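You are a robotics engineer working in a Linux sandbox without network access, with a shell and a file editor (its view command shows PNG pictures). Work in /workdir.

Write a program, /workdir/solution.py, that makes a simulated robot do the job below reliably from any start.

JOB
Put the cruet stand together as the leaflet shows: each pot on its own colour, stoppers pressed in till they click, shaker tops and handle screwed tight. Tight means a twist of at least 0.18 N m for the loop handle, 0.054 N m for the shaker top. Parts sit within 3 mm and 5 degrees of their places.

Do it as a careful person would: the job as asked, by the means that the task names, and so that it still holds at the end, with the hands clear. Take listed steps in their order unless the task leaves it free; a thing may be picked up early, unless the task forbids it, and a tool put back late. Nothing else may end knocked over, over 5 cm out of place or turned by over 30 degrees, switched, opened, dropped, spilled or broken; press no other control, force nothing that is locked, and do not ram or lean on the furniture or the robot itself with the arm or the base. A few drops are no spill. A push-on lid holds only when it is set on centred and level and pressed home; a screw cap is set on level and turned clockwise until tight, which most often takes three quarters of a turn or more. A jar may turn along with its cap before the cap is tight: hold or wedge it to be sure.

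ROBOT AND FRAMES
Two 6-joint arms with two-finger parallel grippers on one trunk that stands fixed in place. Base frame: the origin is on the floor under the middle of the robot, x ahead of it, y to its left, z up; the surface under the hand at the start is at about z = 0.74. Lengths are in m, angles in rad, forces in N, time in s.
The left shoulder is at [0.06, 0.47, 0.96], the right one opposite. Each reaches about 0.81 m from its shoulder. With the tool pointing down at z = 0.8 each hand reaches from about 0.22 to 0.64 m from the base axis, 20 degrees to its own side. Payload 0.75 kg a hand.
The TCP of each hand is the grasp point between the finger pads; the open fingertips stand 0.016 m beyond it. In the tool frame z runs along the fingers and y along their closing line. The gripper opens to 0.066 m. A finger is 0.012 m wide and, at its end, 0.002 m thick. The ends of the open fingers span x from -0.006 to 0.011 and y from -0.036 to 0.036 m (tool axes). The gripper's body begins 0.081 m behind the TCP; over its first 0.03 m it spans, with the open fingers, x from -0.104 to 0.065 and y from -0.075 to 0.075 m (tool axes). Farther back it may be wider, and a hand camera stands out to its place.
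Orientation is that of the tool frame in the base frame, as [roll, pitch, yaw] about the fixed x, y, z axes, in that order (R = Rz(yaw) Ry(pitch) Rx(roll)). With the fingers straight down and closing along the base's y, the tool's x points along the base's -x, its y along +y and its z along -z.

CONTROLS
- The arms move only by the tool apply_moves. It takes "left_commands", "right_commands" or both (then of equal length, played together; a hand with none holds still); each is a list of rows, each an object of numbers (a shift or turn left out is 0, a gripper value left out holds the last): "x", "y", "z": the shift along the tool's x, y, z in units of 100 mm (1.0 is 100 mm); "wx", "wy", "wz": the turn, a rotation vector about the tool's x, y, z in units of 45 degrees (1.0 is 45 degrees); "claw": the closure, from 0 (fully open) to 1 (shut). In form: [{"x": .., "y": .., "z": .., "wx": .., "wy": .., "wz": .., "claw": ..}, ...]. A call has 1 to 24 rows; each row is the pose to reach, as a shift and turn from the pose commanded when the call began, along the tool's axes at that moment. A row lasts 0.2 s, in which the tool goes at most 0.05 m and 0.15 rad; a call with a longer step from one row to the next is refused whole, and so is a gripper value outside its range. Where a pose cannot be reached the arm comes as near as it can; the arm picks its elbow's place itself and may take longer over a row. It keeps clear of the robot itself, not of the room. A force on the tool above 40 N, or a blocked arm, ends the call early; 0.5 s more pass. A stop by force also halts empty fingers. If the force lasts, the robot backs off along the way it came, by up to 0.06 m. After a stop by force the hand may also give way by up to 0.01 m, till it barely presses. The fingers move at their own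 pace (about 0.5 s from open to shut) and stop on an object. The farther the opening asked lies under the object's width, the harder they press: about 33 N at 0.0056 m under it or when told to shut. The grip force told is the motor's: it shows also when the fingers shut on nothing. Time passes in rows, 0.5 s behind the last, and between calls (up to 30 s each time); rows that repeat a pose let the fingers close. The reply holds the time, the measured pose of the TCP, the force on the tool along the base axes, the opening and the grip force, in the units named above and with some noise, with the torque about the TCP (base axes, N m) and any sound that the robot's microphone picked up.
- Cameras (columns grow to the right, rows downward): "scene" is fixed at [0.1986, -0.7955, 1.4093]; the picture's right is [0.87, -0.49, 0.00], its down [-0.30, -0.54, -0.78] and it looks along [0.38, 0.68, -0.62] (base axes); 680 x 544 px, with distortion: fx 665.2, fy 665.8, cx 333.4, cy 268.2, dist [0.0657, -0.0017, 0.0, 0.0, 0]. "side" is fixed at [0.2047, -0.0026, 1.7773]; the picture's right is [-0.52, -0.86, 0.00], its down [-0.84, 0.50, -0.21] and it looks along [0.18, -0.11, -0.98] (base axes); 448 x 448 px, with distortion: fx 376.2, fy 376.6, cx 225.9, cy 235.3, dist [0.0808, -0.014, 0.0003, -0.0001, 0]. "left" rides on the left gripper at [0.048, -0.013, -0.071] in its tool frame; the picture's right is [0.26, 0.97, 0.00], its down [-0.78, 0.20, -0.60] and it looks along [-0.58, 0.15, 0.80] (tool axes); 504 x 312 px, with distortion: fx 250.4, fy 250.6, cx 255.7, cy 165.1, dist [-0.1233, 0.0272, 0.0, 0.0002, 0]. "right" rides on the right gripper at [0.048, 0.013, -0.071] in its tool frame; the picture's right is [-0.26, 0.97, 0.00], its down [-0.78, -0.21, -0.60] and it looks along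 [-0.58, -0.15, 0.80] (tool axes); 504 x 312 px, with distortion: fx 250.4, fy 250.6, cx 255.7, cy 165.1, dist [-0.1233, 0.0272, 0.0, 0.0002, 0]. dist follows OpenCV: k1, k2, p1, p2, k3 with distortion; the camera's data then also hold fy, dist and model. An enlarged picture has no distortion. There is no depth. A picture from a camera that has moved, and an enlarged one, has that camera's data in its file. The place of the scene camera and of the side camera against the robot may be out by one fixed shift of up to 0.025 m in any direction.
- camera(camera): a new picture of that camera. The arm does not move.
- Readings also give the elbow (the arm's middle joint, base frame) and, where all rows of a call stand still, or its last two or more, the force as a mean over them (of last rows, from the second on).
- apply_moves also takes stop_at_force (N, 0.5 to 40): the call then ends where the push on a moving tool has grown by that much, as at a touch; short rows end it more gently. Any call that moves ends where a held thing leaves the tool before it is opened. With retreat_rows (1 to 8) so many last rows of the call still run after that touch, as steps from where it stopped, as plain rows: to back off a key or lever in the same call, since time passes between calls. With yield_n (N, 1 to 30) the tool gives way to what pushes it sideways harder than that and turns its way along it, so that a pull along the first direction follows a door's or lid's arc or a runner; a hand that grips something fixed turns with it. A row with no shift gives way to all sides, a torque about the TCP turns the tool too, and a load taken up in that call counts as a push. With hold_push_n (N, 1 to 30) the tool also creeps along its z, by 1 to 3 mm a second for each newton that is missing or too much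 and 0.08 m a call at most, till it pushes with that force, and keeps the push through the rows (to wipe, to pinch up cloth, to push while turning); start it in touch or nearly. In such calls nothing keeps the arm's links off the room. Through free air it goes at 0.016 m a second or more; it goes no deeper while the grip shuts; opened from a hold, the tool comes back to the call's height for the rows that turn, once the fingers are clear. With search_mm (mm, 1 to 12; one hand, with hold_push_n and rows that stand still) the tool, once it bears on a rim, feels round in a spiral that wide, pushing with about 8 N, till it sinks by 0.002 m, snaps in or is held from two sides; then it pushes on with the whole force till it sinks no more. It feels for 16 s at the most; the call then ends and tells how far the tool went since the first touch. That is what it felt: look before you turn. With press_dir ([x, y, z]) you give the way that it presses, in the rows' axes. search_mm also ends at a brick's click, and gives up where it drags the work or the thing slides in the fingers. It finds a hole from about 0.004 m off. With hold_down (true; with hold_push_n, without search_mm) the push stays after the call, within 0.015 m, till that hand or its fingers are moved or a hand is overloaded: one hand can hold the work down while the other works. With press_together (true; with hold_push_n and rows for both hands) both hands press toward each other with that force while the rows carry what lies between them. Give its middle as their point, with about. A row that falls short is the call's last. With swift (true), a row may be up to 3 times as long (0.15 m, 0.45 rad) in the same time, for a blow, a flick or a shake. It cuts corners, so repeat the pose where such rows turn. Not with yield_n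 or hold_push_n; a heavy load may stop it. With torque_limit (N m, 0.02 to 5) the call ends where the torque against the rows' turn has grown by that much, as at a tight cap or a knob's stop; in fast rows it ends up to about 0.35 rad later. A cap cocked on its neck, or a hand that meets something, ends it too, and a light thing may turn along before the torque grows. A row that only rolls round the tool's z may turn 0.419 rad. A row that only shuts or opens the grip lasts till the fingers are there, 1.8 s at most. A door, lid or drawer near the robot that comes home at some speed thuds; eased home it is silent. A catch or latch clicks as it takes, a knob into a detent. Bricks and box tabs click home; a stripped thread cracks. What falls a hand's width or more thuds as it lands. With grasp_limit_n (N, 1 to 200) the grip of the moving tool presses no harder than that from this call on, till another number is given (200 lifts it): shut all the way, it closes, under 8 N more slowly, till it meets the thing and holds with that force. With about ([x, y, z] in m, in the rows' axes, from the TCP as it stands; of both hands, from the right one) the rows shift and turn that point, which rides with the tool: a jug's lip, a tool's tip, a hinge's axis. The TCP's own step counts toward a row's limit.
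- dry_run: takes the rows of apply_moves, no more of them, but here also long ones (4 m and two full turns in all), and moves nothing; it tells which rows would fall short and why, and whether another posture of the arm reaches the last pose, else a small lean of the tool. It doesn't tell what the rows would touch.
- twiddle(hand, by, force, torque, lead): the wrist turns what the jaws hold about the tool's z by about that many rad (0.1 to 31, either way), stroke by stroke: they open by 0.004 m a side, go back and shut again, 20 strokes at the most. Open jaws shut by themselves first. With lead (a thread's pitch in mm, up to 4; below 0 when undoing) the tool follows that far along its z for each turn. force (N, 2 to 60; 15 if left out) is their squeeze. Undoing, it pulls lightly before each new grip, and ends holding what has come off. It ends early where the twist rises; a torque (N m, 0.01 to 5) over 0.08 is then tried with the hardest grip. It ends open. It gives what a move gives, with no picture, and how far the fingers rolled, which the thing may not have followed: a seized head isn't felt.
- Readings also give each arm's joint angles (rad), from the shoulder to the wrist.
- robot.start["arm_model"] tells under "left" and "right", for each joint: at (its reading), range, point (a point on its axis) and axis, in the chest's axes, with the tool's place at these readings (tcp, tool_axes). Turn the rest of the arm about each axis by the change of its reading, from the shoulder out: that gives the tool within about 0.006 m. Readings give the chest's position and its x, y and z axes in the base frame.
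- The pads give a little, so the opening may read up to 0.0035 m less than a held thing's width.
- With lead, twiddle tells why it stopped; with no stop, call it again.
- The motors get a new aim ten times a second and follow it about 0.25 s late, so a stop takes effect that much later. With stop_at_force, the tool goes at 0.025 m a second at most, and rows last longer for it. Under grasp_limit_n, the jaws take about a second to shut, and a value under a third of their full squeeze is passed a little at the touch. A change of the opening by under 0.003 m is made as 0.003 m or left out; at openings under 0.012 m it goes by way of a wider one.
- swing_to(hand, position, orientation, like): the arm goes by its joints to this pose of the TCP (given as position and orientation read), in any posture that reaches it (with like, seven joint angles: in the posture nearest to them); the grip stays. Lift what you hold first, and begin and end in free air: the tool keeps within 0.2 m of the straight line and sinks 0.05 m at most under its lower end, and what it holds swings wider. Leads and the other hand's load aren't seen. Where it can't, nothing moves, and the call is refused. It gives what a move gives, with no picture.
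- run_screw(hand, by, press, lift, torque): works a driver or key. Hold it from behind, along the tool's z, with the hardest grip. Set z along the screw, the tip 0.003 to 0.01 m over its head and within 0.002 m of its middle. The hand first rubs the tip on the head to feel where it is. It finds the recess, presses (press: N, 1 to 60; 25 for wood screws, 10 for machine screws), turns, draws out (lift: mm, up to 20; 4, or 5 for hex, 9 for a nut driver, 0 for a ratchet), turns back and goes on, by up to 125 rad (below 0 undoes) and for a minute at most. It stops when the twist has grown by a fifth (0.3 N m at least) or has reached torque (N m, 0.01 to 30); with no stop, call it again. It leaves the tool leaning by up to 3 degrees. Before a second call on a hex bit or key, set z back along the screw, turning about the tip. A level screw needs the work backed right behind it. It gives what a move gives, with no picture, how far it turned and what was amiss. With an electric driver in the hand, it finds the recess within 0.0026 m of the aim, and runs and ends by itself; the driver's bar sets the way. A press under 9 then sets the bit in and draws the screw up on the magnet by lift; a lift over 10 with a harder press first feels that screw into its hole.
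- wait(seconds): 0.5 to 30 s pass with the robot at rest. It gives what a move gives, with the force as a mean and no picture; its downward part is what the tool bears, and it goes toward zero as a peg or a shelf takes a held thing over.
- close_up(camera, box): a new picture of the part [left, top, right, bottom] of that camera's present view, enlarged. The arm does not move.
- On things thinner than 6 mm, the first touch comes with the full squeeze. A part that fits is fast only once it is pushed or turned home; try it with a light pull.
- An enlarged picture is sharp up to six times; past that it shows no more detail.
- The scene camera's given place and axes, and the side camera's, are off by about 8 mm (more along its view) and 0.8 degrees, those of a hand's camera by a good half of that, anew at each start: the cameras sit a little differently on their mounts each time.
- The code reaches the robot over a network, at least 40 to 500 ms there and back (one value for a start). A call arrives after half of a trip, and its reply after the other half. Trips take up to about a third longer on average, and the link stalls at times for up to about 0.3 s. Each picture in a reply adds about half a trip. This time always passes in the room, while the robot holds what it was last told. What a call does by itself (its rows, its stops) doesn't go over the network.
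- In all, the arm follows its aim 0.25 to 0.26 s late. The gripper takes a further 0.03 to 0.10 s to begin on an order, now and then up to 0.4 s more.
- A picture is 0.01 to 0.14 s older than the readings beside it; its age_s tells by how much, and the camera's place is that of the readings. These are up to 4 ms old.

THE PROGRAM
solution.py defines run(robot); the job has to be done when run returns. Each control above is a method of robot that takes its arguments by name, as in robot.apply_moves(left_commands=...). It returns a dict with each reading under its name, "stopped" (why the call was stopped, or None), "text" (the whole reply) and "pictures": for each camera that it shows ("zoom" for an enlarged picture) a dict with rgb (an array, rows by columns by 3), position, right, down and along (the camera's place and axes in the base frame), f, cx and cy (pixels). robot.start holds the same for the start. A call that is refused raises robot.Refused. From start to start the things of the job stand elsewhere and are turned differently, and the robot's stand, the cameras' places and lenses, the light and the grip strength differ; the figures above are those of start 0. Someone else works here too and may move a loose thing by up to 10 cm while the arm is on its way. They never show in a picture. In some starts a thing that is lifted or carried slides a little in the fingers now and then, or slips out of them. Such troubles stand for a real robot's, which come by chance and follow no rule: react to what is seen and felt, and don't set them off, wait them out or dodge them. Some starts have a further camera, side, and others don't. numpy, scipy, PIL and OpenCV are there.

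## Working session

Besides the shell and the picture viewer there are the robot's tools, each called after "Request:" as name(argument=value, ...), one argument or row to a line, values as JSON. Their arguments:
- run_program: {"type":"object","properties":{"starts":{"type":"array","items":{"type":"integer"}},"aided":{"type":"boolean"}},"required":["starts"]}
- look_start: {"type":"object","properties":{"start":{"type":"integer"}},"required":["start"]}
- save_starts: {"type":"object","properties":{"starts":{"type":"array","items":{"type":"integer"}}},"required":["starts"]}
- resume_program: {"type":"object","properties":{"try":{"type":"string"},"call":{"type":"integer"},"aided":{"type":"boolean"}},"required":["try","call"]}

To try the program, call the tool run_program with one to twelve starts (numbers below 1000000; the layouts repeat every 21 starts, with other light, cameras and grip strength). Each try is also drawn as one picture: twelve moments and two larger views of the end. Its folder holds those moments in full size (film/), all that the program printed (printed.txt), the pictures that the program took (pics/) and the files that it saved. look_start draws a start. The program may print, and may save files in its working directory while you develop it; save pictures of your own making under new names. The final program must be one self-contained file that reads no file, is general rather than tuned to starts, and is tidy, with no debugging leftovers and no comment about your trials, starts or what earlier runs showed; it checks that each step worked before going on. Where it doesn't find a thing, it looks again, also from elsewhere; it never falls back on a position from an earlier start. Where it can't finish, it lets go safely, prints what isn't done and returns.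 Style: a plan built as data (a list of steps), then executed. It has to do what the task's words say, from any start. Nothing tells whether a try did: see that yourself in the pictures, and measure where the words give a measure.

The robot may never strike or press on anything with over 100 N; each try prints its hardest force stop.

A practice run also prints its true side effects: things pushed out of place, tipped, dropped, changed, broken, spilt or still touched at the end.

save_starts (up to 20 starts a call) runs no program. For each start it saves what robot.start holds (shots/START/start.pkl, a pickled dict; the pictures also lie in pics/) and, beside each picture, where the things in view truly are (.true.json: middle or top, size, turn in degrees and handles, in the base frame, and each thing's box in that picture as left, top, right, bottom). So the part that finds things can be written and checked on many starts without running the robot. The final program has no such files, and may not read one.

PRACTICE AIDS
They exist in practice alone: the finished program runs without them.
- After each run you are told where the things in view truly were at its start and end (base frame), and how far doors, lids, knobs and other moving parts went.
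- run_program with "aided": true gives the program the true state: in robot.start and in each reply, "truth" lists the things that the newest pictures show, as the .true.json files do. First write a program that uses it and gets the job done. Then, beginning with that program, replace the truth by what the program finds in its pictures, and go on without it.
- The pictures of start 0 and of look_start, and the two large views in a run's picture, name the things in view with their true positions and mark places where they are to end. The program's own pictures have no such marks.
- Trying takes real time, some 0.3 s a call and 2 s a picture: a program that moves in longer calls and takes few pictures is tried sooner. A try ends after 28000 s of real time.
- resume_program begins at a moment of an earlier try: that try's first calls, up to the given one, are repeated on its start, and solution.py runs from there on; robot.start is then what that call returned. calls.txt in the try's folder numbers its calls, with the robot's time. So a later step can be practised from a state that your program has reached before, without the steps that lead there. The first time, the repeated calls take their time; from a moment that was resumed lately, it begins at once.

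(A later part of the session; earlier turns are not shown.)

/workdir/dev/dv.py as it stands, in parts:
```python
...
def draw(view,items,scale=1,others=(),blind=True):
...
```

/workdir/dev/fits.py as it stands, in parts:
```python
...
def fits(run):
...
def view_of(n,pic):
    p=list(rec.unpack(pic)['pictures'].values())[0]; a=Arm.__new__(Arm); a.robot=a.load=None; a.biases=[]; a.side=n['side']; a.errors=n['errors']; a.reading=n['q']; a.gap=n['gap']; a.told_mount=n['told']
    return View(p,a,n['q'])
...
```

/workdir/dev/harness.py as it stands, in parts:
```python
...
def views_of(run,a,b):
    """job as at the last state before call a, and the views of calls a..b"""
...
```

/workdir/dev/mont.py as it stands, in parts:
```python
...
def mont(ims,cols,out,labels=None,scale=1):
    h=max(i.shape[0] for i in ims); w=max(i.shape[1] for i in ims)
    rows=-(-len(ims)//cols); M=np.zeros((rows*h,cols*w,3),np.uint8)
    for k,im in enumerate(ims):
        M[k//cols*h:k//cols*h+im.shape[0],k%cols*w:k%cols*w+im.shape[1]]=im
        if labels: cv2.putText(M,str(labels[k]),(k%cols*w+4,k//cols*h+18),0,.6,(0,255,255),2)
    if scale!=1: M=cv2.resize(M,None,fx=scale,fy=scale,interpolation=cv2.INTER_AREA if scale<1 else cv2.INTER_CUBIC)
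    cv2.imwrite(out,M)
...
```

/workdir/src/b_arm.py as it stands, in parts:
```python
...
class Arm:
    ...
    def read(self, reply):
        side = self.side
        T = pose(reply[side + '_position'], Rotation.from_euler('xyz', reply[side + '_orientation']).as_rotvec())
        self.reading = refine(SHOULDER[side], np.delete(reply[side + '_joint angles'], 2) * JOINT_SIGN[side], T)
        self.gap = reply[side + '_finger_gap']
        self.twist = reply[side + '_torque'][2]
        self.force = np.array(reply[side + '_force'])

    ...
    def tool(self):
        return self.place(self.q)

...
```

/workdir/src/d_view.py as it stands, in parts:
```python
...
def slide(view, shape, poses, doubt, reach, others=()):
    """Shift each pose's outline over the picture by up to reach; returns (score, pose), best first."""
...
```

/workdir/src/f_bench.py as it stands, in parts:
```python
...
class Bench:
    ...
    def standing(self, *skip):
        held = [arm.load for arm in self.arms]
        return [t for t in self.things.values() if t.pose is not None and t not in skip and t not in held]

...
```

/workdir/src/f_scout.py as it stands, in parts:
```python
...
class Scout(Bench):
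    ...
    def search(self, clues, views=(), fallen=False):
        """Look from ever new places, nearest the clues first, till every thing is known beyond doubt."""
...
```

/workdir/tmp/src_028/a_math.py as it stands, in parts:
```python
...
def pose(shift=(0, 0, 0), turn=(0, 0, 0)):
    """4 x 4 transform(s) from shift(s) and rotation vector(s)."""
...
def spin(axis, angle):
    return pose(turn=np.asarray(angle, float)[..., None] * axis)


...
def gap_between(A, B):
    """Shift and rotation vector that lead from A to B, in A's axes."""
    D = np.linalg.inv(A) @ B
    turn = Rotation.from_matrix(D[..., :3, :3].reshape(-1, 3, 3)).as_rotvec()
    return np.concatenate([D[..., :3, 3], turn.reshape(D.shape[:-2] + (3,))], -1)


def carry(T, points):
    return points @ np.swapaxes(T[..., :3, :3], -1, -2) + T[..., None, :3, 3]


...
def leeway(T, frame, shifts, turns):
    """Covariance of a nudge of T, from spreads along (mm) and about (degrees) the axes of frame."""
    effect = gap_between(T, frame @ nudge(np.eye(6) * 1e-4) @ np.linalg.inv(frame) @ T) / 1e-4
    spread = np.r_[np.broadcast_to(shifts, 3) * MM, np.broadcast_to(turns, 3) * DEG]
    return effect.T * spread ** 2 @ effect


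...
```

```bash
cd /workdir; awk '/== fit sauce stopper/{f=1} /== fit pepper/{f=0} f' runs/029_start37/log.txt | cut -c1-190; grep -h "DROP\|found.*\] [0-9]*$" runs/029_start*/log.txt | awk '/DROP/{if(p)print p; p=$0; n=0; next} p&&n==0{print p, " => ", $0; p=""; n=1}' | sed 's/\[[0-9]* [0-9]*\] //g; s/  */ /g' | cut -c1-130
```

```text
[691 1040] == fit sauce stopper
[691 1040] plan sauce stopper direct 2.2 pick 0.1 put 0.1
[696 1051] measure sauce stopper sup 0.82 share 1.00  [-0.83  0.53 -0.71] [-1.37 -1.65 -0.15]
[698 1052] review second top 0.57/1.0 handle 0.78/0.7 rest 0.75/0.7
[701 1056] take sauce stopper left miss [-0.74 -0.29 -0.1 ] gap 18.3 of 36 at [ 0.44 -1.65 12.11] tilt 60 q [ -5.  31. 118. -45.  47. 137.] [1.7 0.8 4.6]
[706 1065] in_hand sauce stopper sup 0.53 share 0.67 [-1.   -4.82 -1.62] [ 0.3  -1.69  0.21]
[706 1065]     slid sup 0.61 share 0.60 [ -3.67 -19.4   -0.39] [ -0.55 -30.8    0.57]
[706 1065]     bias left [-0.74 -0.46]
[709 1068] in_hand sauce stopper sup 0.61 share 0.60 [0.11 0.22 2.91] [-0.11  0.15  0.29]
[709 1068]     slid sup 0.67 share 0.68 [1.82 5.8  2.34] [ 0.57 11.89 -0.45]
[709 1068]     bias left [-0.75 -0.39]
[709 1068] peephole [20.   34.64  0.  ] 0.64 from 0.00
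[712 1071] measure sauce cruet sup 0.84 share 0.80  [-0.62 -0.27  0.43] [-0.01  0.05  0.02]
[716 1076] probe [0. 0. 0.] from [0.49 0.03 3.9 ]
[718 1078]     push 3 [ 0.27 -0.14  5.74] [1.2 0.7 7.8]
[718 1078]   at [ 0.7  -0.47 -2.07] [1.2 0.7 7.8]
[722 1081] probe [2.2 0.  0. ] from [ 2.19 -0.17  5.67]
[725 1084]     push 3 [-0.   -0.48  6.35] [2.1 0.4 8. ]
[725 1084]   at [ 2.31 -0.89 -1.63] [2.1 0.4 8. ]
[729 1088] probe [-1.1   1.91  0.  ] from [-0.54  2.39  4.77]
[732 1091]     push 3 [-0.57  0.8   6.24] [0.8 0.5 7.8]
[732 1091]   at [-1.49  2.96 -1.71] [0.8 0.5 7.8]
[737 1095] probe [-1.1  -1.91  0.  ] from [-1.44 -1.47  2.36]
[739 1097]     push 3 [-1.73 -1.21  4.54] [ 1.2 -0.1  8.7]
[739 1097]   at [-3.4  -2.98 -3.43] [ 1.2 -0.1  8.7]
[741 1099]     push 8 [-2.89  0.39  6.52] [-3.4  0.3 11.9]
[742 1100]     push 11 [-2.26  0.45  6.24] [-3.  -0.4 13.9]
[743 1101]     push 14 [-1.21  0.39  3.14] [ 0.4 -1.6 11.8]
[743 1101]   down [-1.29  0.73  3.03] [ 0.4 -1.6 11.8]
[745 1103]     HEARD thud
[749 1106]     far 0.63 after 0.63
[749 1106] measure sauce stopper sup 0.63 share 1.00  [1.19 1.76 0.04] [ 0.09 -0.13  2.74]
[749 1106] sits sauce stopper [1.2  1.72 0.04] 0.2
[749 1106] == fit salt shaker
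[749 1106] plan salt shaker direct 1.8 pick 0.1 put 0.8
[753 1114] measure salt shaker sup 0.85 share 1.00  [-0.51  0.93  1.04] [-0.21  0.06 -0.32]
[755 1116] review first top 0.54/0.8 crock 0.77/0.9
[762 1123] take salt shaker left miss [0.22 0.88 0.77] gap 35.1 of 52 at [ 1.83 -0.48 11.92] tilt 10 q [-60.  43.  76.   1.  52.  -0.] [-0.4  1.3  1.8]
[765 1127] DROP salt shaker [338.7    8.36 812.68] 26
[768 1130] TROUBLE Lost('the salt shaker is not where it was expected')
[772 1134] search 0 missing ['salt shaker'] doubtful []
[783 1150]   found salt shaker 0.66 [345.19  21.25 770.47] 0
[783 1150] search 1 missing [] doubtful []
[783 1150] plan salt shaker direct 1.9 pick 0.1 put 0.8
[788 1167]     either way 87 19
[788 1167] measure salt shaker sup 0.83 share 1.00  [-0.72 -0.1   0.8 ] [-0.05  0.1   0.25]
[790 1169] review crock 0.86/1.0 lid 0.77/1.0
[795 1174] take salt shaker left miss [-1.58  1.06 -2.11] gap 35.1 of 52 at [ 3.42  4.06 11.46] tilt 0 q [-58.  46.  69.  -0.  64. -78.] [-0.5 -1.8  2.6]
[800 1184] in_hand salt shaker sup 0.87 share 0.90 [-0.57 -0.63  1.69] [0.12 0.04 1.06]
[800 1184]     either way 81 4
[800 1184]     bias left [-0.75 -0.32]
[800 1184] peephole [0. 0. 0.] 0.80 from 0.80
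[802 1185]     far 0.60 after 0.60
[802 1185] measure gallery sup 0.60 share 0.53  [-0.21  1.77  0.17] [ 0.04 -0.03  0.2 ]
[806 1189] probe [0. 0. 0.] from [0.02 0.26 2.48]
[808 1192]     push 3 [-0.17  0.31  2.68] [ 1.6 -1.1  1.5]
[808 1192]   at [-0.12  0.59 -5.32] [ 1.6 -1.1  1.5]
[813 1196]     push 8 [-1.14  0.12  0.21] [-0.2 -0.8  4.5]
[813 1196]   down [-1.2   0.33  0.22] [-0.2 -0.8  4.5]
[819 1202]     either way 70 -2
[819 1202] measure salt shaker sup 0.82 share 0.84  [-0.76 -0.02 -0.07] [ 0.48 -0.2   0.89]
[819 1202] sits salt shaker [-0.74 -0.29 -0.07] 0.5
[1641 2577] == fit sauce stopper
[1641 2577] == fit salt shaker
DROP crock [ 407.15 -131.81 817.94] 11 => found crock 0.34 [437.42 -21.45 757.36] 89
DROP vinegar cruet [ 610.62 -190.32 863.97] 10 => found vinegar cruet 0.63 [ 653.85 -114.55 760.45] 90
DROP sauce stopper [540.6 257.18 807.37] 82 => found sauce stopper 0.57 [592.15 246.12 749.78] 91
DROP pepper shaker [ 637.76 -287.13 821.96] 0 => found pepper shaker 0.65 [ 583.24 -298.38 757.08] 90
DROP first top [ 349.74 -120.56 816.57] 11 => found first top 0.56 [336.06 -98.47 749.53] 0
DROP second top [399.45 9.82 800.71] 19 => found second top 0.48 [397.05 28.72 749.9 ] 0
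DROP liner [ 346.05 -190.66 812.06] 21 => found liner 0.40 [ 341.71 -180.84 765.34] 0
DROP lid [ 481.49 -340.02 817.36] 30 => found lid 0.66 [ 470.8 -310.89 752.58] 1
DROP handle [354.62 114.48 805.85] 91 => found handle 0.42 [353.04 115.06 750.57] 92
DROP collar [351.44 26.84 798.14] 14 => found collar 0.50 [359.08 62.23 749.6 ] 89
DROP oil stopper [531.64 286.63 828.03] 102 => found oil stopper 0.55 [585.13 320.44 750.06] 93
DROP salt shaker [ 440.16 -312.83 819.91] 32 => found salt shaker 0.51 [ 420.64 -329.1 757.94] 92
DROP crock [ 408.71 -250.66 827.1 ] 29 => found crock 0.67 [ 423.44 -205.82 757.74] 92
DROP liner [ 582.67 -320.81 814.35] 18 => found liner 0.37 [ 582.84 -329.26 765.95] 0
DROP lid [ 600.94 -228.05 796.63] 23 => found lid 0.46 [ 608.01 -227.87 753.85] 1
DROP handle [319.43 208.24 806.61] 96 => found handle 0.35 [320.06 207.7 752.23] 100
DROP liner [343.4 -98.9 841.42] 25 => found liner 0.57 [ 353.73 -127.2 755.89] 84
DROP collar [442.18 183.16 809.75] 10 => found collar 0.28 [445.54 319.47 754.57] 1
DROP oil cruet [612.92 -37.73 831.86] 0 => found oil cruet 0.51 [611.31 -37.17 794.01] 0
DROP oil stopper [485.15 233.91 797.71] 92 => found oil stopper 0.40 [486.23 234.04 750.59] 92
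DROP salt shaker [ 367.1 -325.83 836.36] 20 => found salt shaker 0.31 [ 191.57 -286.95 758.09] 90
DROP first top [ 553.12 -238.88 789.63] 16 => found first top 0.50 [ 534.5 -247.59 749.93] 0
DROP crock [ 348.39 -380.15 806.26] 31 => found crock 0.58 [ 397.36 -339.58 757.77] 90
DROP lid [ 640.53 -135.21 809.63] 0 => found lid 0.70 [ 641.62 -135.33 752.88] 0
DROP handle [327.06 295.58 806.77] 76 => found handle 0.33 [324.09 301.91 748.37] 94
DROP gallery [560.82 144.9 795.29] 31 => found gallery 0.50 [559.37 134.46 749.94] 0
DROP vinegar cruet [ 631.02 -257.12 847.51] 21 => found vinegar cruet 0.51 [ 651.9 -256.35 793.81] 1
DROP sauce stopper [ 275.28 -137.1 807.7 ] 94 => found sauce stopper 0.58 [ 334.01 -201.31 749.81] 91
DROP pepper shaker [ 434.71 -262.3 813.66] 19 => found pepper shaker 0.30 [ 203.39 -124.14 758.21] 90
DROP first top [ 376.27 -294.8 811.39] 14 => found first top 0.56 [ 360.24 -234.45 749.43] 180
DROP second top [ 295.6 -281.71 798.98] 21 => found second top 0.40 [ 279.98 -278.68 750.51] 0
DROP crock [ 521.82 -357.89 814.34] 32 => found crock 0.74 [ 581.44 -337.35 757.44] 90
DROP liner [ 646.37 -156.68 829.68] 20 => found liner 0.56 [ 645.39 -146.64 765.17] 0
DROP lid [ 385.11 -367.05 812.85] 19 => found lid 0.70 [ 335.4 -385.2 752.24] 179
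DROP handle [334.56 23.99 810.3 ] 94 => found handle 0.34 [339.66 14.58 748.26] 93
DROP oil stopper [451.92 126.07 814.38] 91 => found oil stopper 0.57 [452.23 125.27 750.15] 93
DROP collar [403.17 138.86 819.49] 20 => found collar 0.27 [ 224.22 -186.22 749.92] 91
DROP oil cruet [404.73 -90.12 867.55] 13 => found oil cruet 0.54 [397.14 -77.61 794.2 ] 0
DROP salt shaker [338.7 8.36 812.68] 26 => found salt shaker 0.66 [345.19 21.25 770.47] 0
DROP first top [304.51 -70.48 794.21] 27 => found first top 0.40 [286.48 -51.59 749.99] 0
DROP crock [412.86 21.22 814.07] 27 => found crock 0.55 [347.5 6.13 757.92] 90
DROP liner [ 655.27 -100.01 804.99] 0 => found liner 0.44 [655.8 -99.93 765.3 ] 0
DROP lid [273.05 112.77 817.22] 34 => found lid 0.65 [314.03 151.56 753. ] 178
DROP handle [298.66 358.94 812.29] 79 => found handle 0.43 [299.15 356.82 748.01] 94
DROP sauce stopper [ 389.74 -153.99 802.9 ] 74 => found sauce stopper 0.51 [ 345.6 -108.13 749.94] 91
DROP liner [ 327.93 -127.25 827.24] 9 => found liner 0.58 [320.64 -95.69 756.08] 85
DROP gallery [553.95 183.73 821.75] 19 => found gallery 0.57 [555.18 178.81 749.98] 0
DROP vinegar cruet [ 563.01 -231.28 847.84] 10 => found vinegar cruet 0.27 [ 476.11 -424.61 761.17] 90
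DROP pepper shaker [ 719.55 -337. 838.08] 19 => found pepper shaker 0.57 [ 783.59 -333.2 757.57] 92
DROP first top [335.99 -32.4 805.82] 19 => found first top 0.33 [752.24 -61.04 750.16] 180
DROP crock [ 677.21 -151.85 804. ] 80 => found crock 0.55 [ 658.54 -314.2 757.36] 87
DROP lid [ 485.78 -260.97 813.55] 13 => found lid 0.61 [ 525.24 -268.86 751.17] 128
DROP handle [336.06 185.26 791.6 ] 90 => found handle 0.48 [343.38 174.56 748.13] 93
```

```bash
cd /workdir && OMP_NUM_THREADS=1 python3 dev/fits.py 029_start37 696 706 709 712 749
```

```text
(no output)
```

View /workdir/tmp/m.png

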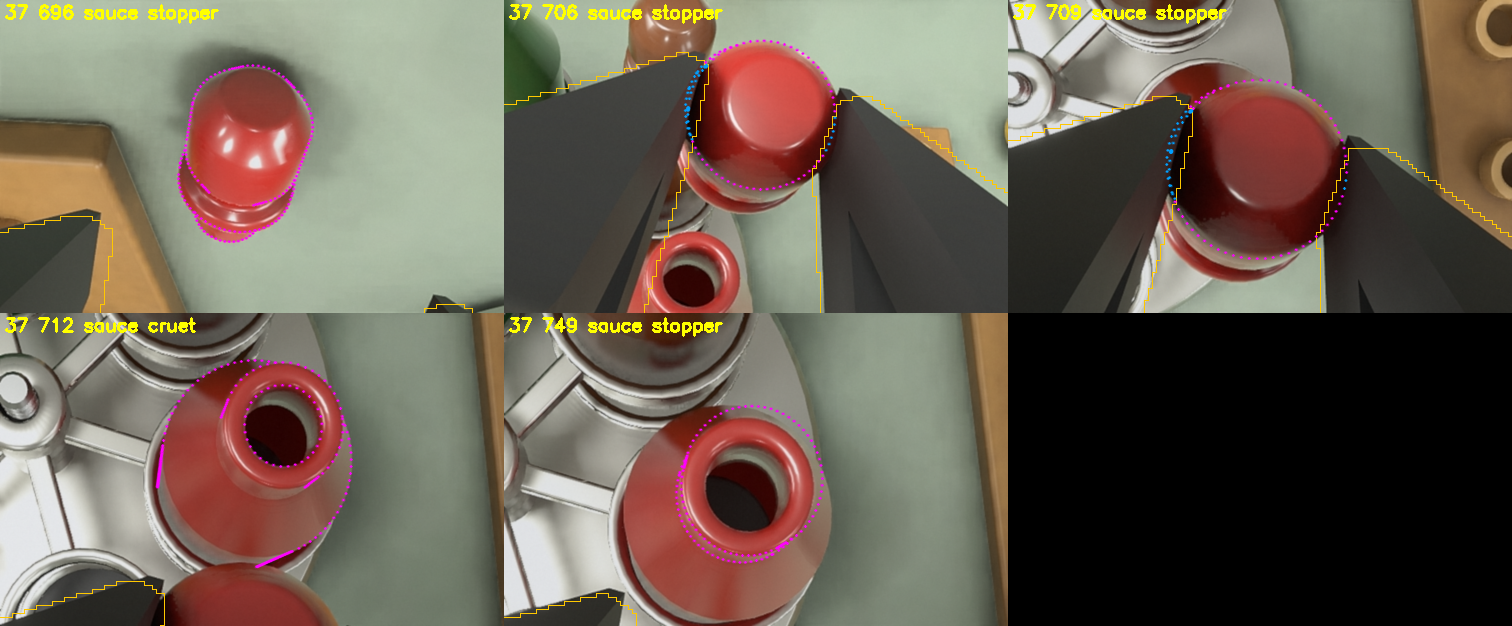

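```bash
cd /workdir && f(){ awk -v a="$2" -v b="$3" '{n=substr($1,2)+0} n>=a&&n<=b' runs/$1/log.txt | cut -c1-170; }; echo 38; f 029_start38 330 802 | grep -v "peephole\|bias\|review\|probe\|  at \|down\|push" | awk '/DROP vinegar/{f=1} f' | head -48; echo; f 029_start38 990 1332 | grep -v "peephole\|bias\|review\|probe\|  at \|down\|push" | head -30
```

```text
38
[505 886] DROP vinegar cruet [ 563.01 -231.28  847.84] 10
[508 890] TROUBLE Lost('the vinegar cruet is not where it was expected')
[512 895] search 0 missing ['vinegar cruet'] doubtful []
[522 910] search 1 missing ['vinegar cruet'] doubtful []
[534 943]   found vinegar cruet 0.27 [ 476.11 -424.61  761.17] 90
[534 943] search 2 missing [] doubtful [('vinegar cruet', np.float64(0.27), True)]
[540 965] search 3 missing ['vinegar cruet'] doubtful []
[551 992] search 4 missing ['vinegar cruet'] doubtful []
[561 1018] search 5 missing ['vinegar cruet'] doubtful []
[572 1047] search 6 missing ['vinegar cruet'] doubtful []
[582 1073] TROUBLE Trouble('the vinegar cruet is nowhere to be seen')
[586 1087] search 0 missing ['vinegar cruet'] doubtful []
[596 1102] search 1 missing ['vinegar cruet'] doubtful []
[607 1129] search 2 missing ['vinegar cruet'] doubtful []
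[617 1154]   found vinegar cruet 0.27 [ 746.29 -126.18  761.05] 87
[617 1154] search 3 missing [] doubtful [('vinegar cruet', np.float64(0.27), True)]
[623 1174] search 4 missing ['vinegar cruet'] doubtful []
[634 1202] search 5 missing ['vinegar cruet'] doubtful []
[646 1236] search 6 missing ['vinegar cruet'] doubtful []
[656 1265] TROUBLE Trouble('the vinegar cruet is nowhere to be seen')
[660 1279] search 0 missing ['vinegar cruet'] doubtful []
[670 1292] search 1 missing ['vinegar cruet'] doubtful []
[680 1317] search 2 missing ['vinegar cruet'] doubtful []
[690 1341] search 3 missing ['vinegar cruet'] doubtful []
[702 1378] search 4 missing ['vinegar cruet'] doubtful []
[712 1401] search 5 missing ['vinegar cruet'] doubtful []
[722 1427]   found vinegar cruet 0.34 [744.94 -96.52 760.75] 90
[722 1427] search 6 missing [] doubtful [('vinegar cruet', np.float64(0.34), True)]
[728 1449] TROUBLE Trouble('the vinegar cruet is nowhere to be seen')
[732 1464] search 0 missing ['vinegar cruet'] doubtful []
[742 1480] search 1 missing ['vinegar cruet'] doubtful []
[752 1501] search 2 missing ['vinegar cruet'] doubtful []
[762 1527]   found vinegar cruet 0.30 [ 579.58 -399.79  793.89] 179
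[762 1527] search 3 missing [] doubtful [('vinegar cruet', np.float64(0.3), True)]
[768 1549] search 4 missing ['vinegar cruet'] doubtful []
[778 1573] search 5 missing ['vinegar cruet'] doubtful []
[790 1608] search 6 missing ['vinegar cruet'] doubtful []
[802 1645] TROUBLE Trouble('the vinegar cruet is nowhere to be seen')
[802 1645] FAILED ('fit', 'vinegar cruet') the vinegar cruet is nowhere to be seen

[990 1954] plan pepper shaker direct inf pick inf put 0.5
[990 1954] TROUBLE Trouble('no hand can take the pepper shaker and move it as it has to be moved')
[990 1954] FAILED ('fit', 'pepper shaker') no hand can take the pepper shaker and move it as it has to be moved
[994 1960] == station base
[994 1960] == fit collar
[994 1960] == fit gallery
[994 1960] == align gallery
[994 1960] == fit oil cruet
[994 1960] == fit sauce cruet
[994 1960] == fit oil stopper
[994 1960] == fit sauce stopper
[994 1960] == fit salt shaker
[994 1960] == fit first top
[994 1960] plan first top direct 0.5 pick 0.1 put 0.2
[998 1969] measure first top sup 0.78 share 1.00  [-0.49 -1.18  1.4 ] [0.04 0.16 0.23]
[1003 1976] take first top right miss [0.39 1.1  0.9 ] gap 34.9 of 52 at [1.42 1.64 7.95] tilt 10 q [57. 43. 84.  1. 43. -3.] [-2.5 -2.9  0.5]
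[1006 1981] DROP first top [335.99 -32.4  805.82] 19
[1009 1985] TROUBLE Lost('the first top is not where it was expected')
[1013 1990] search 0 missing ['first top'] doubtful []
[1024 2011] search 1 missing ['first top'] doubtful []
[1035 2031] search 2 missing ['first top'] doubtful []
[1046 2052] search 3 missing ['first top'] doubtful []
[1057 2074] search 4 missing ['first top'] doubtful []
[1068 2095] search 5 missing ['first top'] doubtful []
[1081 2124] search 6 missing ['first top'] doubtful []
[1091 2140] TROUBLE Trouble('the first top is nowhere to be seen')
[1095 2147] search 0 missing ['first top'] doubtful []
[1105 2161] search 1 missing ['first top'] doubtful []
[1116 2181] search 2 missing ['first top'] doubtful []
[1128 2207] search 3 missing ['first top'] doubtful []
```

```bash
cd /workdir && awk '/DROP handle/{f=1} f' runs/029_start37/log.txt | cut -c1-170 | head -60
```

```text
[1245 1829] DROP handle [298.66 358.94 812.29] 79
[1248 1832] TROUBLE Lost('the handle is not where it was expected')
[1252 1836] search 0 missing ['handle'] doubtful []
[1265 1858]   found handle 0.43 [299.15 356.82 748.01] 94
[1265 1858] search 1 missing [] doubtful [('handle', np.float64(0.43), True)]
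[1273 1881]   found handle 0.41 [298.13 355.73 748.56] 93
[1273 1881] search 2 missing [] doubtful [('handle', np.float64(0.41), False)]
[1273 1881] plan handle direct 5.7 pick 0.3 put 0.0
[1277 1892]     far 0.63 after 0.63
[1277 1892] measure handle sup 0.63 share 0.64  [-0.67 -0.   -0.76] [ 0.42  0.16 -0.68]
[1279 1893] review
[1282 1897] take handle left miss [ 0.01  0.2  -0.4 ] gap 12.0 of 29 at [ 0.88 -0.73 11.95] tilt 70 q [ -7.  22. 134. -32.  41. -32.] [0.  1.2 4.6]
[1287 1906] in_hand handle sup 0.71 share 0.33 [ 0.17 -3.23  0.42] [ 0.24 -1.25  0.95]
[1287 1906]     slid sup 0.71 share 0.33 [ 0.17 -3.23  0.42] [ 0.24 -1.25  0.95]
[1287 1906]     bias left [-0.75 -0.24]
[1287 1906] peephole [0. 0. 0.] 0.00 from 0.00
[1289 1909]     far 0.00 after 0.00
[1289 1909] measure gallery sup 0.00 share 0.00  [0. 0. 0.] [ 0.  0. -0.]
[1294 1914] probe [0. 0. 0.] from [0.39 0.58 2.48]
[1296 1916]     push 3 [ 0.35 -1.12  6.58] [ 3.3 -1.5  6.1]
[1296 1916]   at [ 0.61 -1.52  0.63] [ 3.3 -1.5  6.1]
[1305 1924] probe [2.2 0.  0. ] from [ 3.02 -0.51  2.54]
[1307 1926]     push 3 [1.81 0.01 6.34] [ 1.1 -0.3  5.6]
[1307 1926]   at [ 4.66 -1.21  0.53] [ 1.1 -0.3  5.6]
[1311 1929] probe [-1.1   1.91  0.  ] from [-2.06  1.74  4.16]
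[1313 1931]     push 3 [ 0.13 -0.66  6.67] [2.4 0.2 5.8]
[1313 1931]   at [-2.21  0.51  0.75] [2.4 0.2 5.8]
[1320 1937] probe [-1.1  -1.91  0.  ] from [-2.06 -1.87  0.64]
[1322 1939]     push 3 [ 0.87 -1.05  6.4 ] [ 4.2 -1.   5.7]
[1322 1939]   at [-1.09 -3.74  0.4 ] [ 4.2 -1.   5.7]
[1327 1943] in_hand handle sup 0.64 share 0.34 [ 0.61  1.   -0.12] [ 0.57  0.47 -4.61]
[1327 1943]     slid sup 0.64 share 0.34 [ 0.61  1.   -0.12] [ 0.57  0.47 -4.61]
[1327 1943]     bias left [-0.76 -0.03]
[1327 1943] peephole [0. 0. 0.] 0.00 from 0.00
[1329 1946]     far 0.00 after 0.00
[1329 1946] measure gallery sup 0.00 share 0.00  [0. 0. 0.] [ 0.  0. -0.]
[1334 1951] probe [0. 0. 0.] from [-0.69 -0.22  3.97]
[1336 1953]     push 3 [ 0.78 -2.43  6.52] [ 1.9 -0.6  5.4]
[1336 1953]   at [ 0.76 -3.23  0.5 ] [ 1.9 -0.6  5.4]
[1341 1958] probe [1.1  1.91 0.  ] from [0.38 1.26 3.67]
[1343 1960]     push 3 [ 0.27 -0.33  6.48] [ 0.8 -1.3  6.4]
[1343 1960]   at [0.28 0.1  0.64] [ 0.8 -1.3  6.4]
[1348 1964] probe [-2.2  0.   0. ] from [-2.5  -0.49  3.43]
[1350 1966]     push 3 [ 0.07 -1.27  6.58] [ 2.  -1.6  5.8]
[1350 1966]   at [-2.29 -2.23  0.59] [ 2.  -1.6  5.8]
[1354 1969] probe [ 1.1  -1.91  0.  ] from [ 1.11 -2.04  6.37]
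[1357 1972]     push 3 [ 0.92 -2.51  6.26] [ 3.9 -0.7  3.9]
[1357 1972]   at [ 2.11 -5.51  0.43] [ 3.9 -0.7  3.9]
[1362 1976] in_hand handle sup 0.56 share 0.34 [ 1.65  0.34 -1.14] [ 1.16  0.11 -0.19]
[1362 1976]     slid sup 0.56 share 0.33 [ 1.65  0.39 -1.05] [ 1.17  0.17 -0.2 ]
[1362 1976]     bias left [-0.76 -0.03]
[1362 1976] peephole [0. 0. 0.] 0.00 from 0.00
[1364 1979]     far 0.00 after 0.00
[1364 1979] measure gallery sup 0.00 share 0.00  [0. 0. 0.] [ 0.  0. -0.]
[1368 1983] probe [0. 0. 0.] from [ 0.02 -0.68  2.  ]
[1370 1985]     push 3 [ 0.72 -0.87  4.96] [0.9 0.  6. ]
[1370 1985]   at [ 0.8  -2.52 -1.02] [0.9 0.  6. ]
[1378 1992] probe [3.5 0.  0. ] from [ 3.73 -0.27  3.45]
[1379 1993]   at [ 2.98 -0.41 -6.01] [-1.9  0.9  1.1]
[1380 1994]   down [ 0.31  0.9  -1.85] [ 5.5 -0.8 -2.6]
```

```bash
cd /workdir && awk '/DROP handle/{f=1} f' runs/029_start37/log.txt | cut -c1-170 | sed -n 61,85p; OMP_NUM_THREADS=1 python3 dev/fits.py 029_start37 1277 1287 1362:1400; grep -h "^.* take \(handle\|.*stopper\)" runs/02[6-9]_*/log.txt | awk '{print $4 $5}' | wc -l; python3 - <<'E'
import glob,re,collections
for f in sorted(glob.glob('/workdir/runs/02[7-9]_*/log.txt')):
    L=open(f).read().split('\n'); out=[]
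    for i,l in enumerate(L):
        if 'take handle' in l:
            p=[x for x in L[i-8:i] if 'plan handle' in x]; ih=[x for x in L[i:i+5] if 'in_hand' in x]
            n=0
            for x in L[i+1:]:
                if ' take ' in x or '==' in x: break
                n+=' probe ' in x
            if ih: out.append('%s t%s %s probes %d'%(p[-1].split('direct')[1].split()[0] if p else '',re.search(r'tilt (\d+)',l)[1],re.search(r'sup.*share \S+',ih[0])[0],n))
    print(f.split('/')[-2],*out,sep=' | ')
E
```

```text
[1386 1999]     far 0.27 after 0.25
[1386 1999] measure handle sup 0.25 share 0.56  [ 1.87  1.61 -7.46] [-0.18 -0.78  1.13]
[1393 2018] inspect handle 0.21  [10.65 29.1  11.71] [10.26 17.66  2.47]
[1393 2018] TROUBLE Lost('the handle is not where it was expected')
[1397 2026] search 0 missing ['handle'] doubtful []
[1411 2056] search 1 missing ['handle'] doubtful []
[1422 2080] search 2 missing ['handle'] doubtful []
[1433 2103] search 3 missing ['handle'] doubtful []
[1443 2127] search 4 missing ['handle'] doubtful []
[1453 2151] search 5 missing ['handle'] doubtful []
[1463 2172] search 6 missing ['handle'] doubtful []
[1475 2200] TROUBLE Trouble('the handle is nowhere to be seen')
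[1479 2213] search 0 missing ['handle'] doubtful []
[1492 2236] search 1 missing ['handle'] doubtful []
[1502 2255] search 2 missing ['handle'] doubtful []
[1512 2278] search 3 missing ['handle'] doubtful []
[1525 2311] search 4 missing ['handle'] doubtful []
[1535 2334] search 5 missing ['handle'] doubtful []
[1545 2354] search 6 missing ['handle'] doubtful []
[1557 2385] TROUBLE Trouble('the handle is nowhere to be seen')
[1561 2399] search 0 missing ['handle'] doubtful []
[1571 2414] search 1 missing ['handle'] doubtful []
[1581 2431] search 2 missing ['handle'] doubtful []
[1591 2452] search 3 missing ['handle'] doubtful []
[1601 2475] search 4 missing ['handle'] doubtful []
124
027_start47 | inf t80 sup 0.72 share 0.58 probes 0 | 2.2 t60 sup 0.83 share 0.66 probes 1
027_start48 | 3.3 t60 sup 0.77 share 0.65 probes 1
027_start51
027_start53 | 1.7 t70 sup 0.82 share 0.55 probes 1
027_start66 | 4.9 t90 sup 0.79 share 0.51 probes 4
027_start83
028_start47 | 2.7 t70 sup 0.80 share 0.55 probes 1
028_start50 | 5.5 t90 sup 0.80 share 0.56 probes 1
028_start51 | 4.6 t80 sup 0.71 share 0.57 probes 1
028_start55 | 2.2 t60 sup 0.80 share 0.62 probes 2
028_start69 | 2.8 t60 sup 0.75 share 0.53 probes 1
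028_start83
029_start22 | 5.8 t60 sup 0.75 share 0.34 probes 14
029_start25 | 4.4 t60 sup 0.75 share 0.34 probes 1
029_start31 | 6.5 t80 sup 0.63 share 0.32 probes 1
029_start36 | 10.5 t90 sup 0.70 share 0.58 probes 3
029_start37 | 5.7 t70 sup 0.71 share 0.33 probes 10
029_start38 | 5.5 t60 sup 0.74 share 0.33 probes 16
```

View /workdir/tmp/m.png

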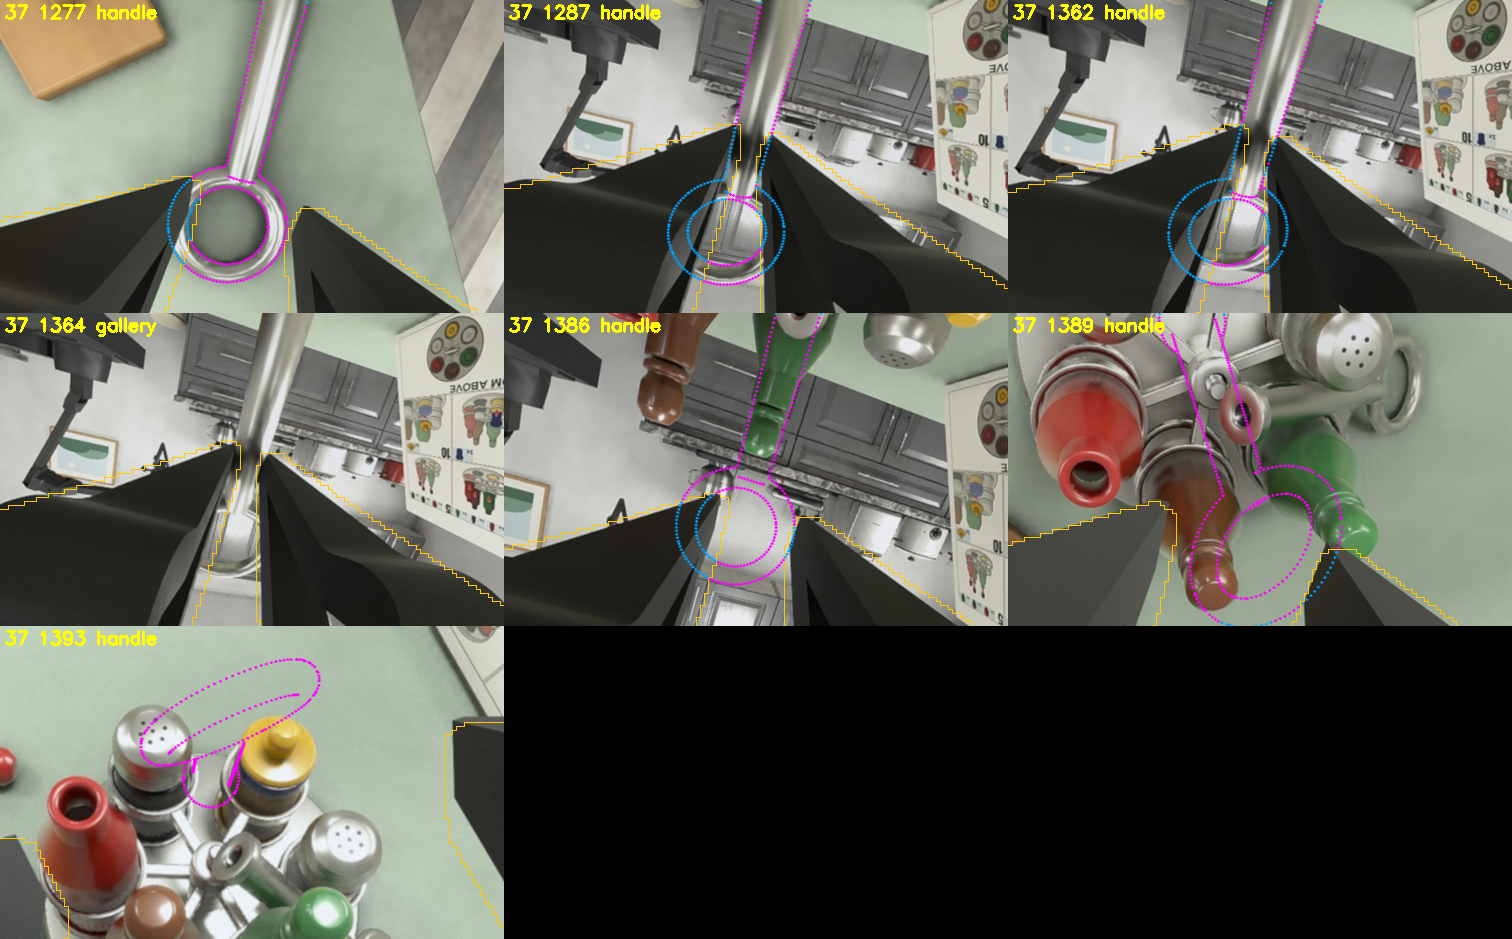

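```bash
cd /workdir && cat dev/dv.py | sed -n 1,40p | cut -c1-220; cat dev/mont.py; cat > tmp/t23.py <<'E'
import sys; sys.path[:0]=['/workdir/dev']
from harness import *; from dv import draw; from mont import mont
LOG[:]=[print]
ims=[];lab=[]
for a,b,name in ((512,534,'vinegar cruet'),(1013,1035,'first top')):
    j,V=views_of('029_start38',a,b); j.things[name].pose=None
    for v in V: ims.append(draw(v,[(t.shape,t.pose) for t in j.standing()],1)); lab.append(str(v.number))
mont(ims[:16],4,'tmp/m.png',lab,scale=.9)
E
OMP_NUM_THREADS=1 python3 tmp/t23.py
```

```text
import sys; sys.path[:0]=['/workdir/src','/workdir/dev']
from d_view import *; import rec; from mont import mont
np.set_printoptions(precision=2,suppress=True,linewidth=220)
RUNS={s:f'009_start{s}' if s<32 else f'010_start{s}' for s in range(21,42)}
def dataset(s):
    L=rec.read(RUNS[s]); st=L[0][2]; arms={h:Arm(type('R',(),dict(start=st)),h) for h in SHOULDER}; rig=Rig(list(arms.values())); out={'survey':[],'cal':[]}
    for i,l in enumerate(L):
        if l[0]=='note' and l[1]['tag'] in out:
            n=l[1]; pics=[list(rec.unpack(m[2])['pictures'].values())[0] for m in L[i+1:i+(6 if n['tag']=='survey' else 3)]]
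            a=arms[n['side']]; a.reading=n['q']; a.gap=n['gap']; out[n['tag']].append([View(p,a) for p in pics])
    truth={}
    for l in L:
        for t in l[2].get('truth',[]): truth[(t['name'],round(t['centre'][0],2),round(t['centre'][1],2))]=t
    return rig,out,list(truth.values())
def draw(view,items,scale=1,others=(),blind=True):
    im=view.rgb[:,:,::-1].copy()
    m=np.isfinite(view.veil).repeat(4,0).repeat(4,1)[:im.shape[0],:im.shape[1]].astype(np.uint8)
    if blind: im[cv2.morphologyEx(m,cv2.MORPH_GRADIENT,np.ones((2,2)))>0]=(0,200,255)
    im=cv2.resize(im,None,fx=scale,fy=scale,interpolation=cv2.INTER_CUBIC)
    for shape,T in items:
        P,_=view.outline(shape,T,others)
        for u,ok in zip((view.project(carry(T,P))+.5)*scale-.5,view.shows(carry(T,P))):
            if abs(u).max()<1e4: cv2.circle(im,tuple(int(round(a*8)) for a in u),6,(255,0,255) if ok else (255,160,0),-1,cv2.LINE_AA,3)
    return im
def closeups(run):
    L=rec.read(run); st=rec.unpack(L[0][2]); out=[]
    for i,l in enumerate(L):
        if l[0]=='note' and l[1]['tag']=='close':
            n=l[1]; a=Arm(type('R',(),dict(start=st)),n['side']); a.errors=n['errors']+(run[:3]=='011')*.0007*np.eye(15)[8]; a.reading=n['q']; a.gap=n['gap']
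            out.append((n['name'],View(rec.unpack(L[i+1][2])['pictures']['zoom'],a)))
    return out
def fitto(im,w=400):
    k=w/max(im.shape[:2]); return cv2.resize(im,None,fx=k,fy=k,interpolation=cv2.INTER_AREA if k<1 else cv2.INTER_CUBIC)
import cv2,numpy as np,sys,glob
def mont(ims,cols,out,labels=None,scale=1):
    h=max(i.shape[0] for i in ims); w=max(i.shape[1] for i in ims)
    rows=-(-len(ims)//cols); M=np.zeros((rows*h,cols*w,3),np.uint8)
    for k,im in enumerate(ims):
        M[k//cols*h:k//cols*h+im.shape[0],k%cols*w:k%cols*w+im.shape[1]]=im
        if labels: cv2.putText(M,str(labels[k]),(k%cols*w+4,k//cols*h+18),0,.6,(0,255,255),2)
    if scale!=1: M=cv2.resize(M,None,fx=scale,fy=scale,interpolation=cv2.INTER_AREA if scale<1 else cv2.INTER_CUBIC)
    cv2.imwrite(out,M)
if __name__=='__main__':
    cols=int(sys.argv[1]); fs=sys.argv[2:]
    mont([cv2.imread(f) for f in fs],cols,'/workdir/tmp/m.png',[f.split('/')[-1][:-4] for f in fs])
```

View /workdir/tmp/m.png

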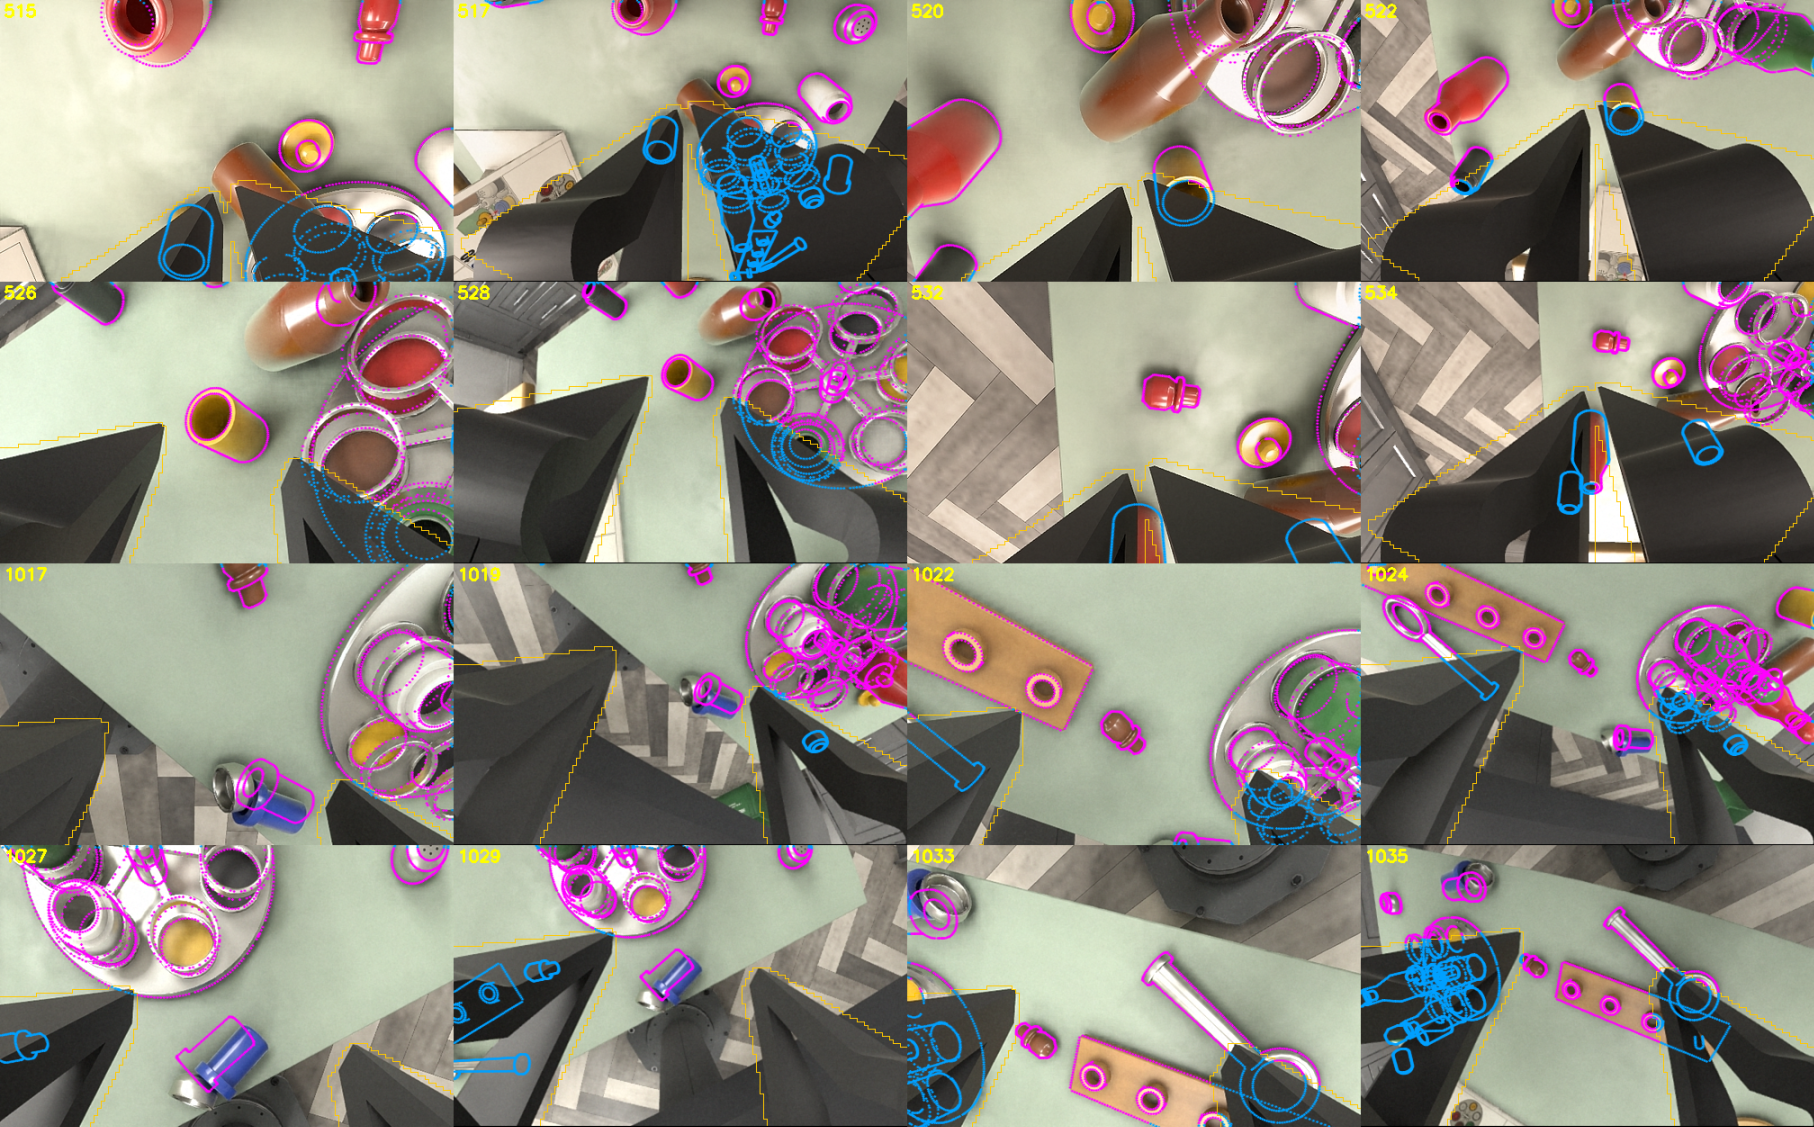

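```bash
cd /workdir && cat > tmp/t24.py <<'E'
import sys; sys.path[:0]=['/workdir/dev']
from fits import *; from g_hands import *
F=fits('029_start37'); ims=[];lab=[]
for n,pic in F:
    if n['pic']==706:
        v=view_of(n,pic); sh=SHAPES['stopper']; T=n['prior']; others=[(SHAPES[k],P) for k,P in n['others']]
        pinch=v.tool@pose(carry(np.linalg.inv(v.tool)@T,np.array([[0,0,.0255]]))[0]); print(np.linalg.inv(v.tool)@pinch)
        doubt = leeway(T, pinch, (1.5, 1.2, 1.5), (0.8, 2, 0.8)) + leeway(T, T, 0, (0, 0, 3))
        ims.append(draw(v,[(sh,T)])); lab.append('prior')
        for a in (-30,-20,-12,-6,0,6,12):
            P=pinch@spin(EY,a*DEG)@np.linalg.inv(pinch)@T
            s,P=slide(v,sh,[P],doubt,6*MM,others)[0]
            f=Fit(v,sh,Fit(v,sh,P,doubt,others).pose,doubt,others,P,MM); print(a,'%.2f sup %.2f len %d share %.2f'%(s,f.support,f.length,f.share),gap_between(T,f.pose)/np.repeat([MM,DEG],3))
            ims.append(draw(v,[(sh,f.pose)])); lab.append(str(a))
        ims.append(v.rgb[:,:,::-1].copy()); lab.append('')
mont(ims,3,'tmp/m.png',lab)
E
OMP_NUM_THREADS=1 python3 tmp/t24.py
```

```text
[[ 1.    0.    0.    0.  ]
 [-0.    1.   -0.   -0.  ]
 [-0.   -0.    1.    0.01]
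 [ 0.    0.    0.    1.  ]]
-30 0.24 sup 0.24 len 111 share 0.71 [-11.04   2.55   3.93   0.13  30.36  -0.01]
-20 0.31 sup 0.35 len 119 share 0.77 [-6.72  0.42  2.32 -0.13 19.71 -0.23]
-12 0.42 sup 0.37 len 119 share 0.77 [-2.46  0.51  0.86 -0.07 11.14 -0.12]
-6 0.52 sup 0.46 len 112 share 0.75 [-1.07  0.94  2.73  0.01  5.02 -0.08]
0 0.52 sup 0.49 len 93 share 0.72 [ 1.79  1.23  2.67  0.29 -1.57  0.06]
6 0.60 sup 0.87 len 89 share 0.70 [  8.93  -0.18  -0.42  -0.24 -12.19  -0.75]
12 0.63 sup 0.87 len 90 share 0.71 [  9.07  -0.22  -0.13  -0.59 -12.89   0.14]
```

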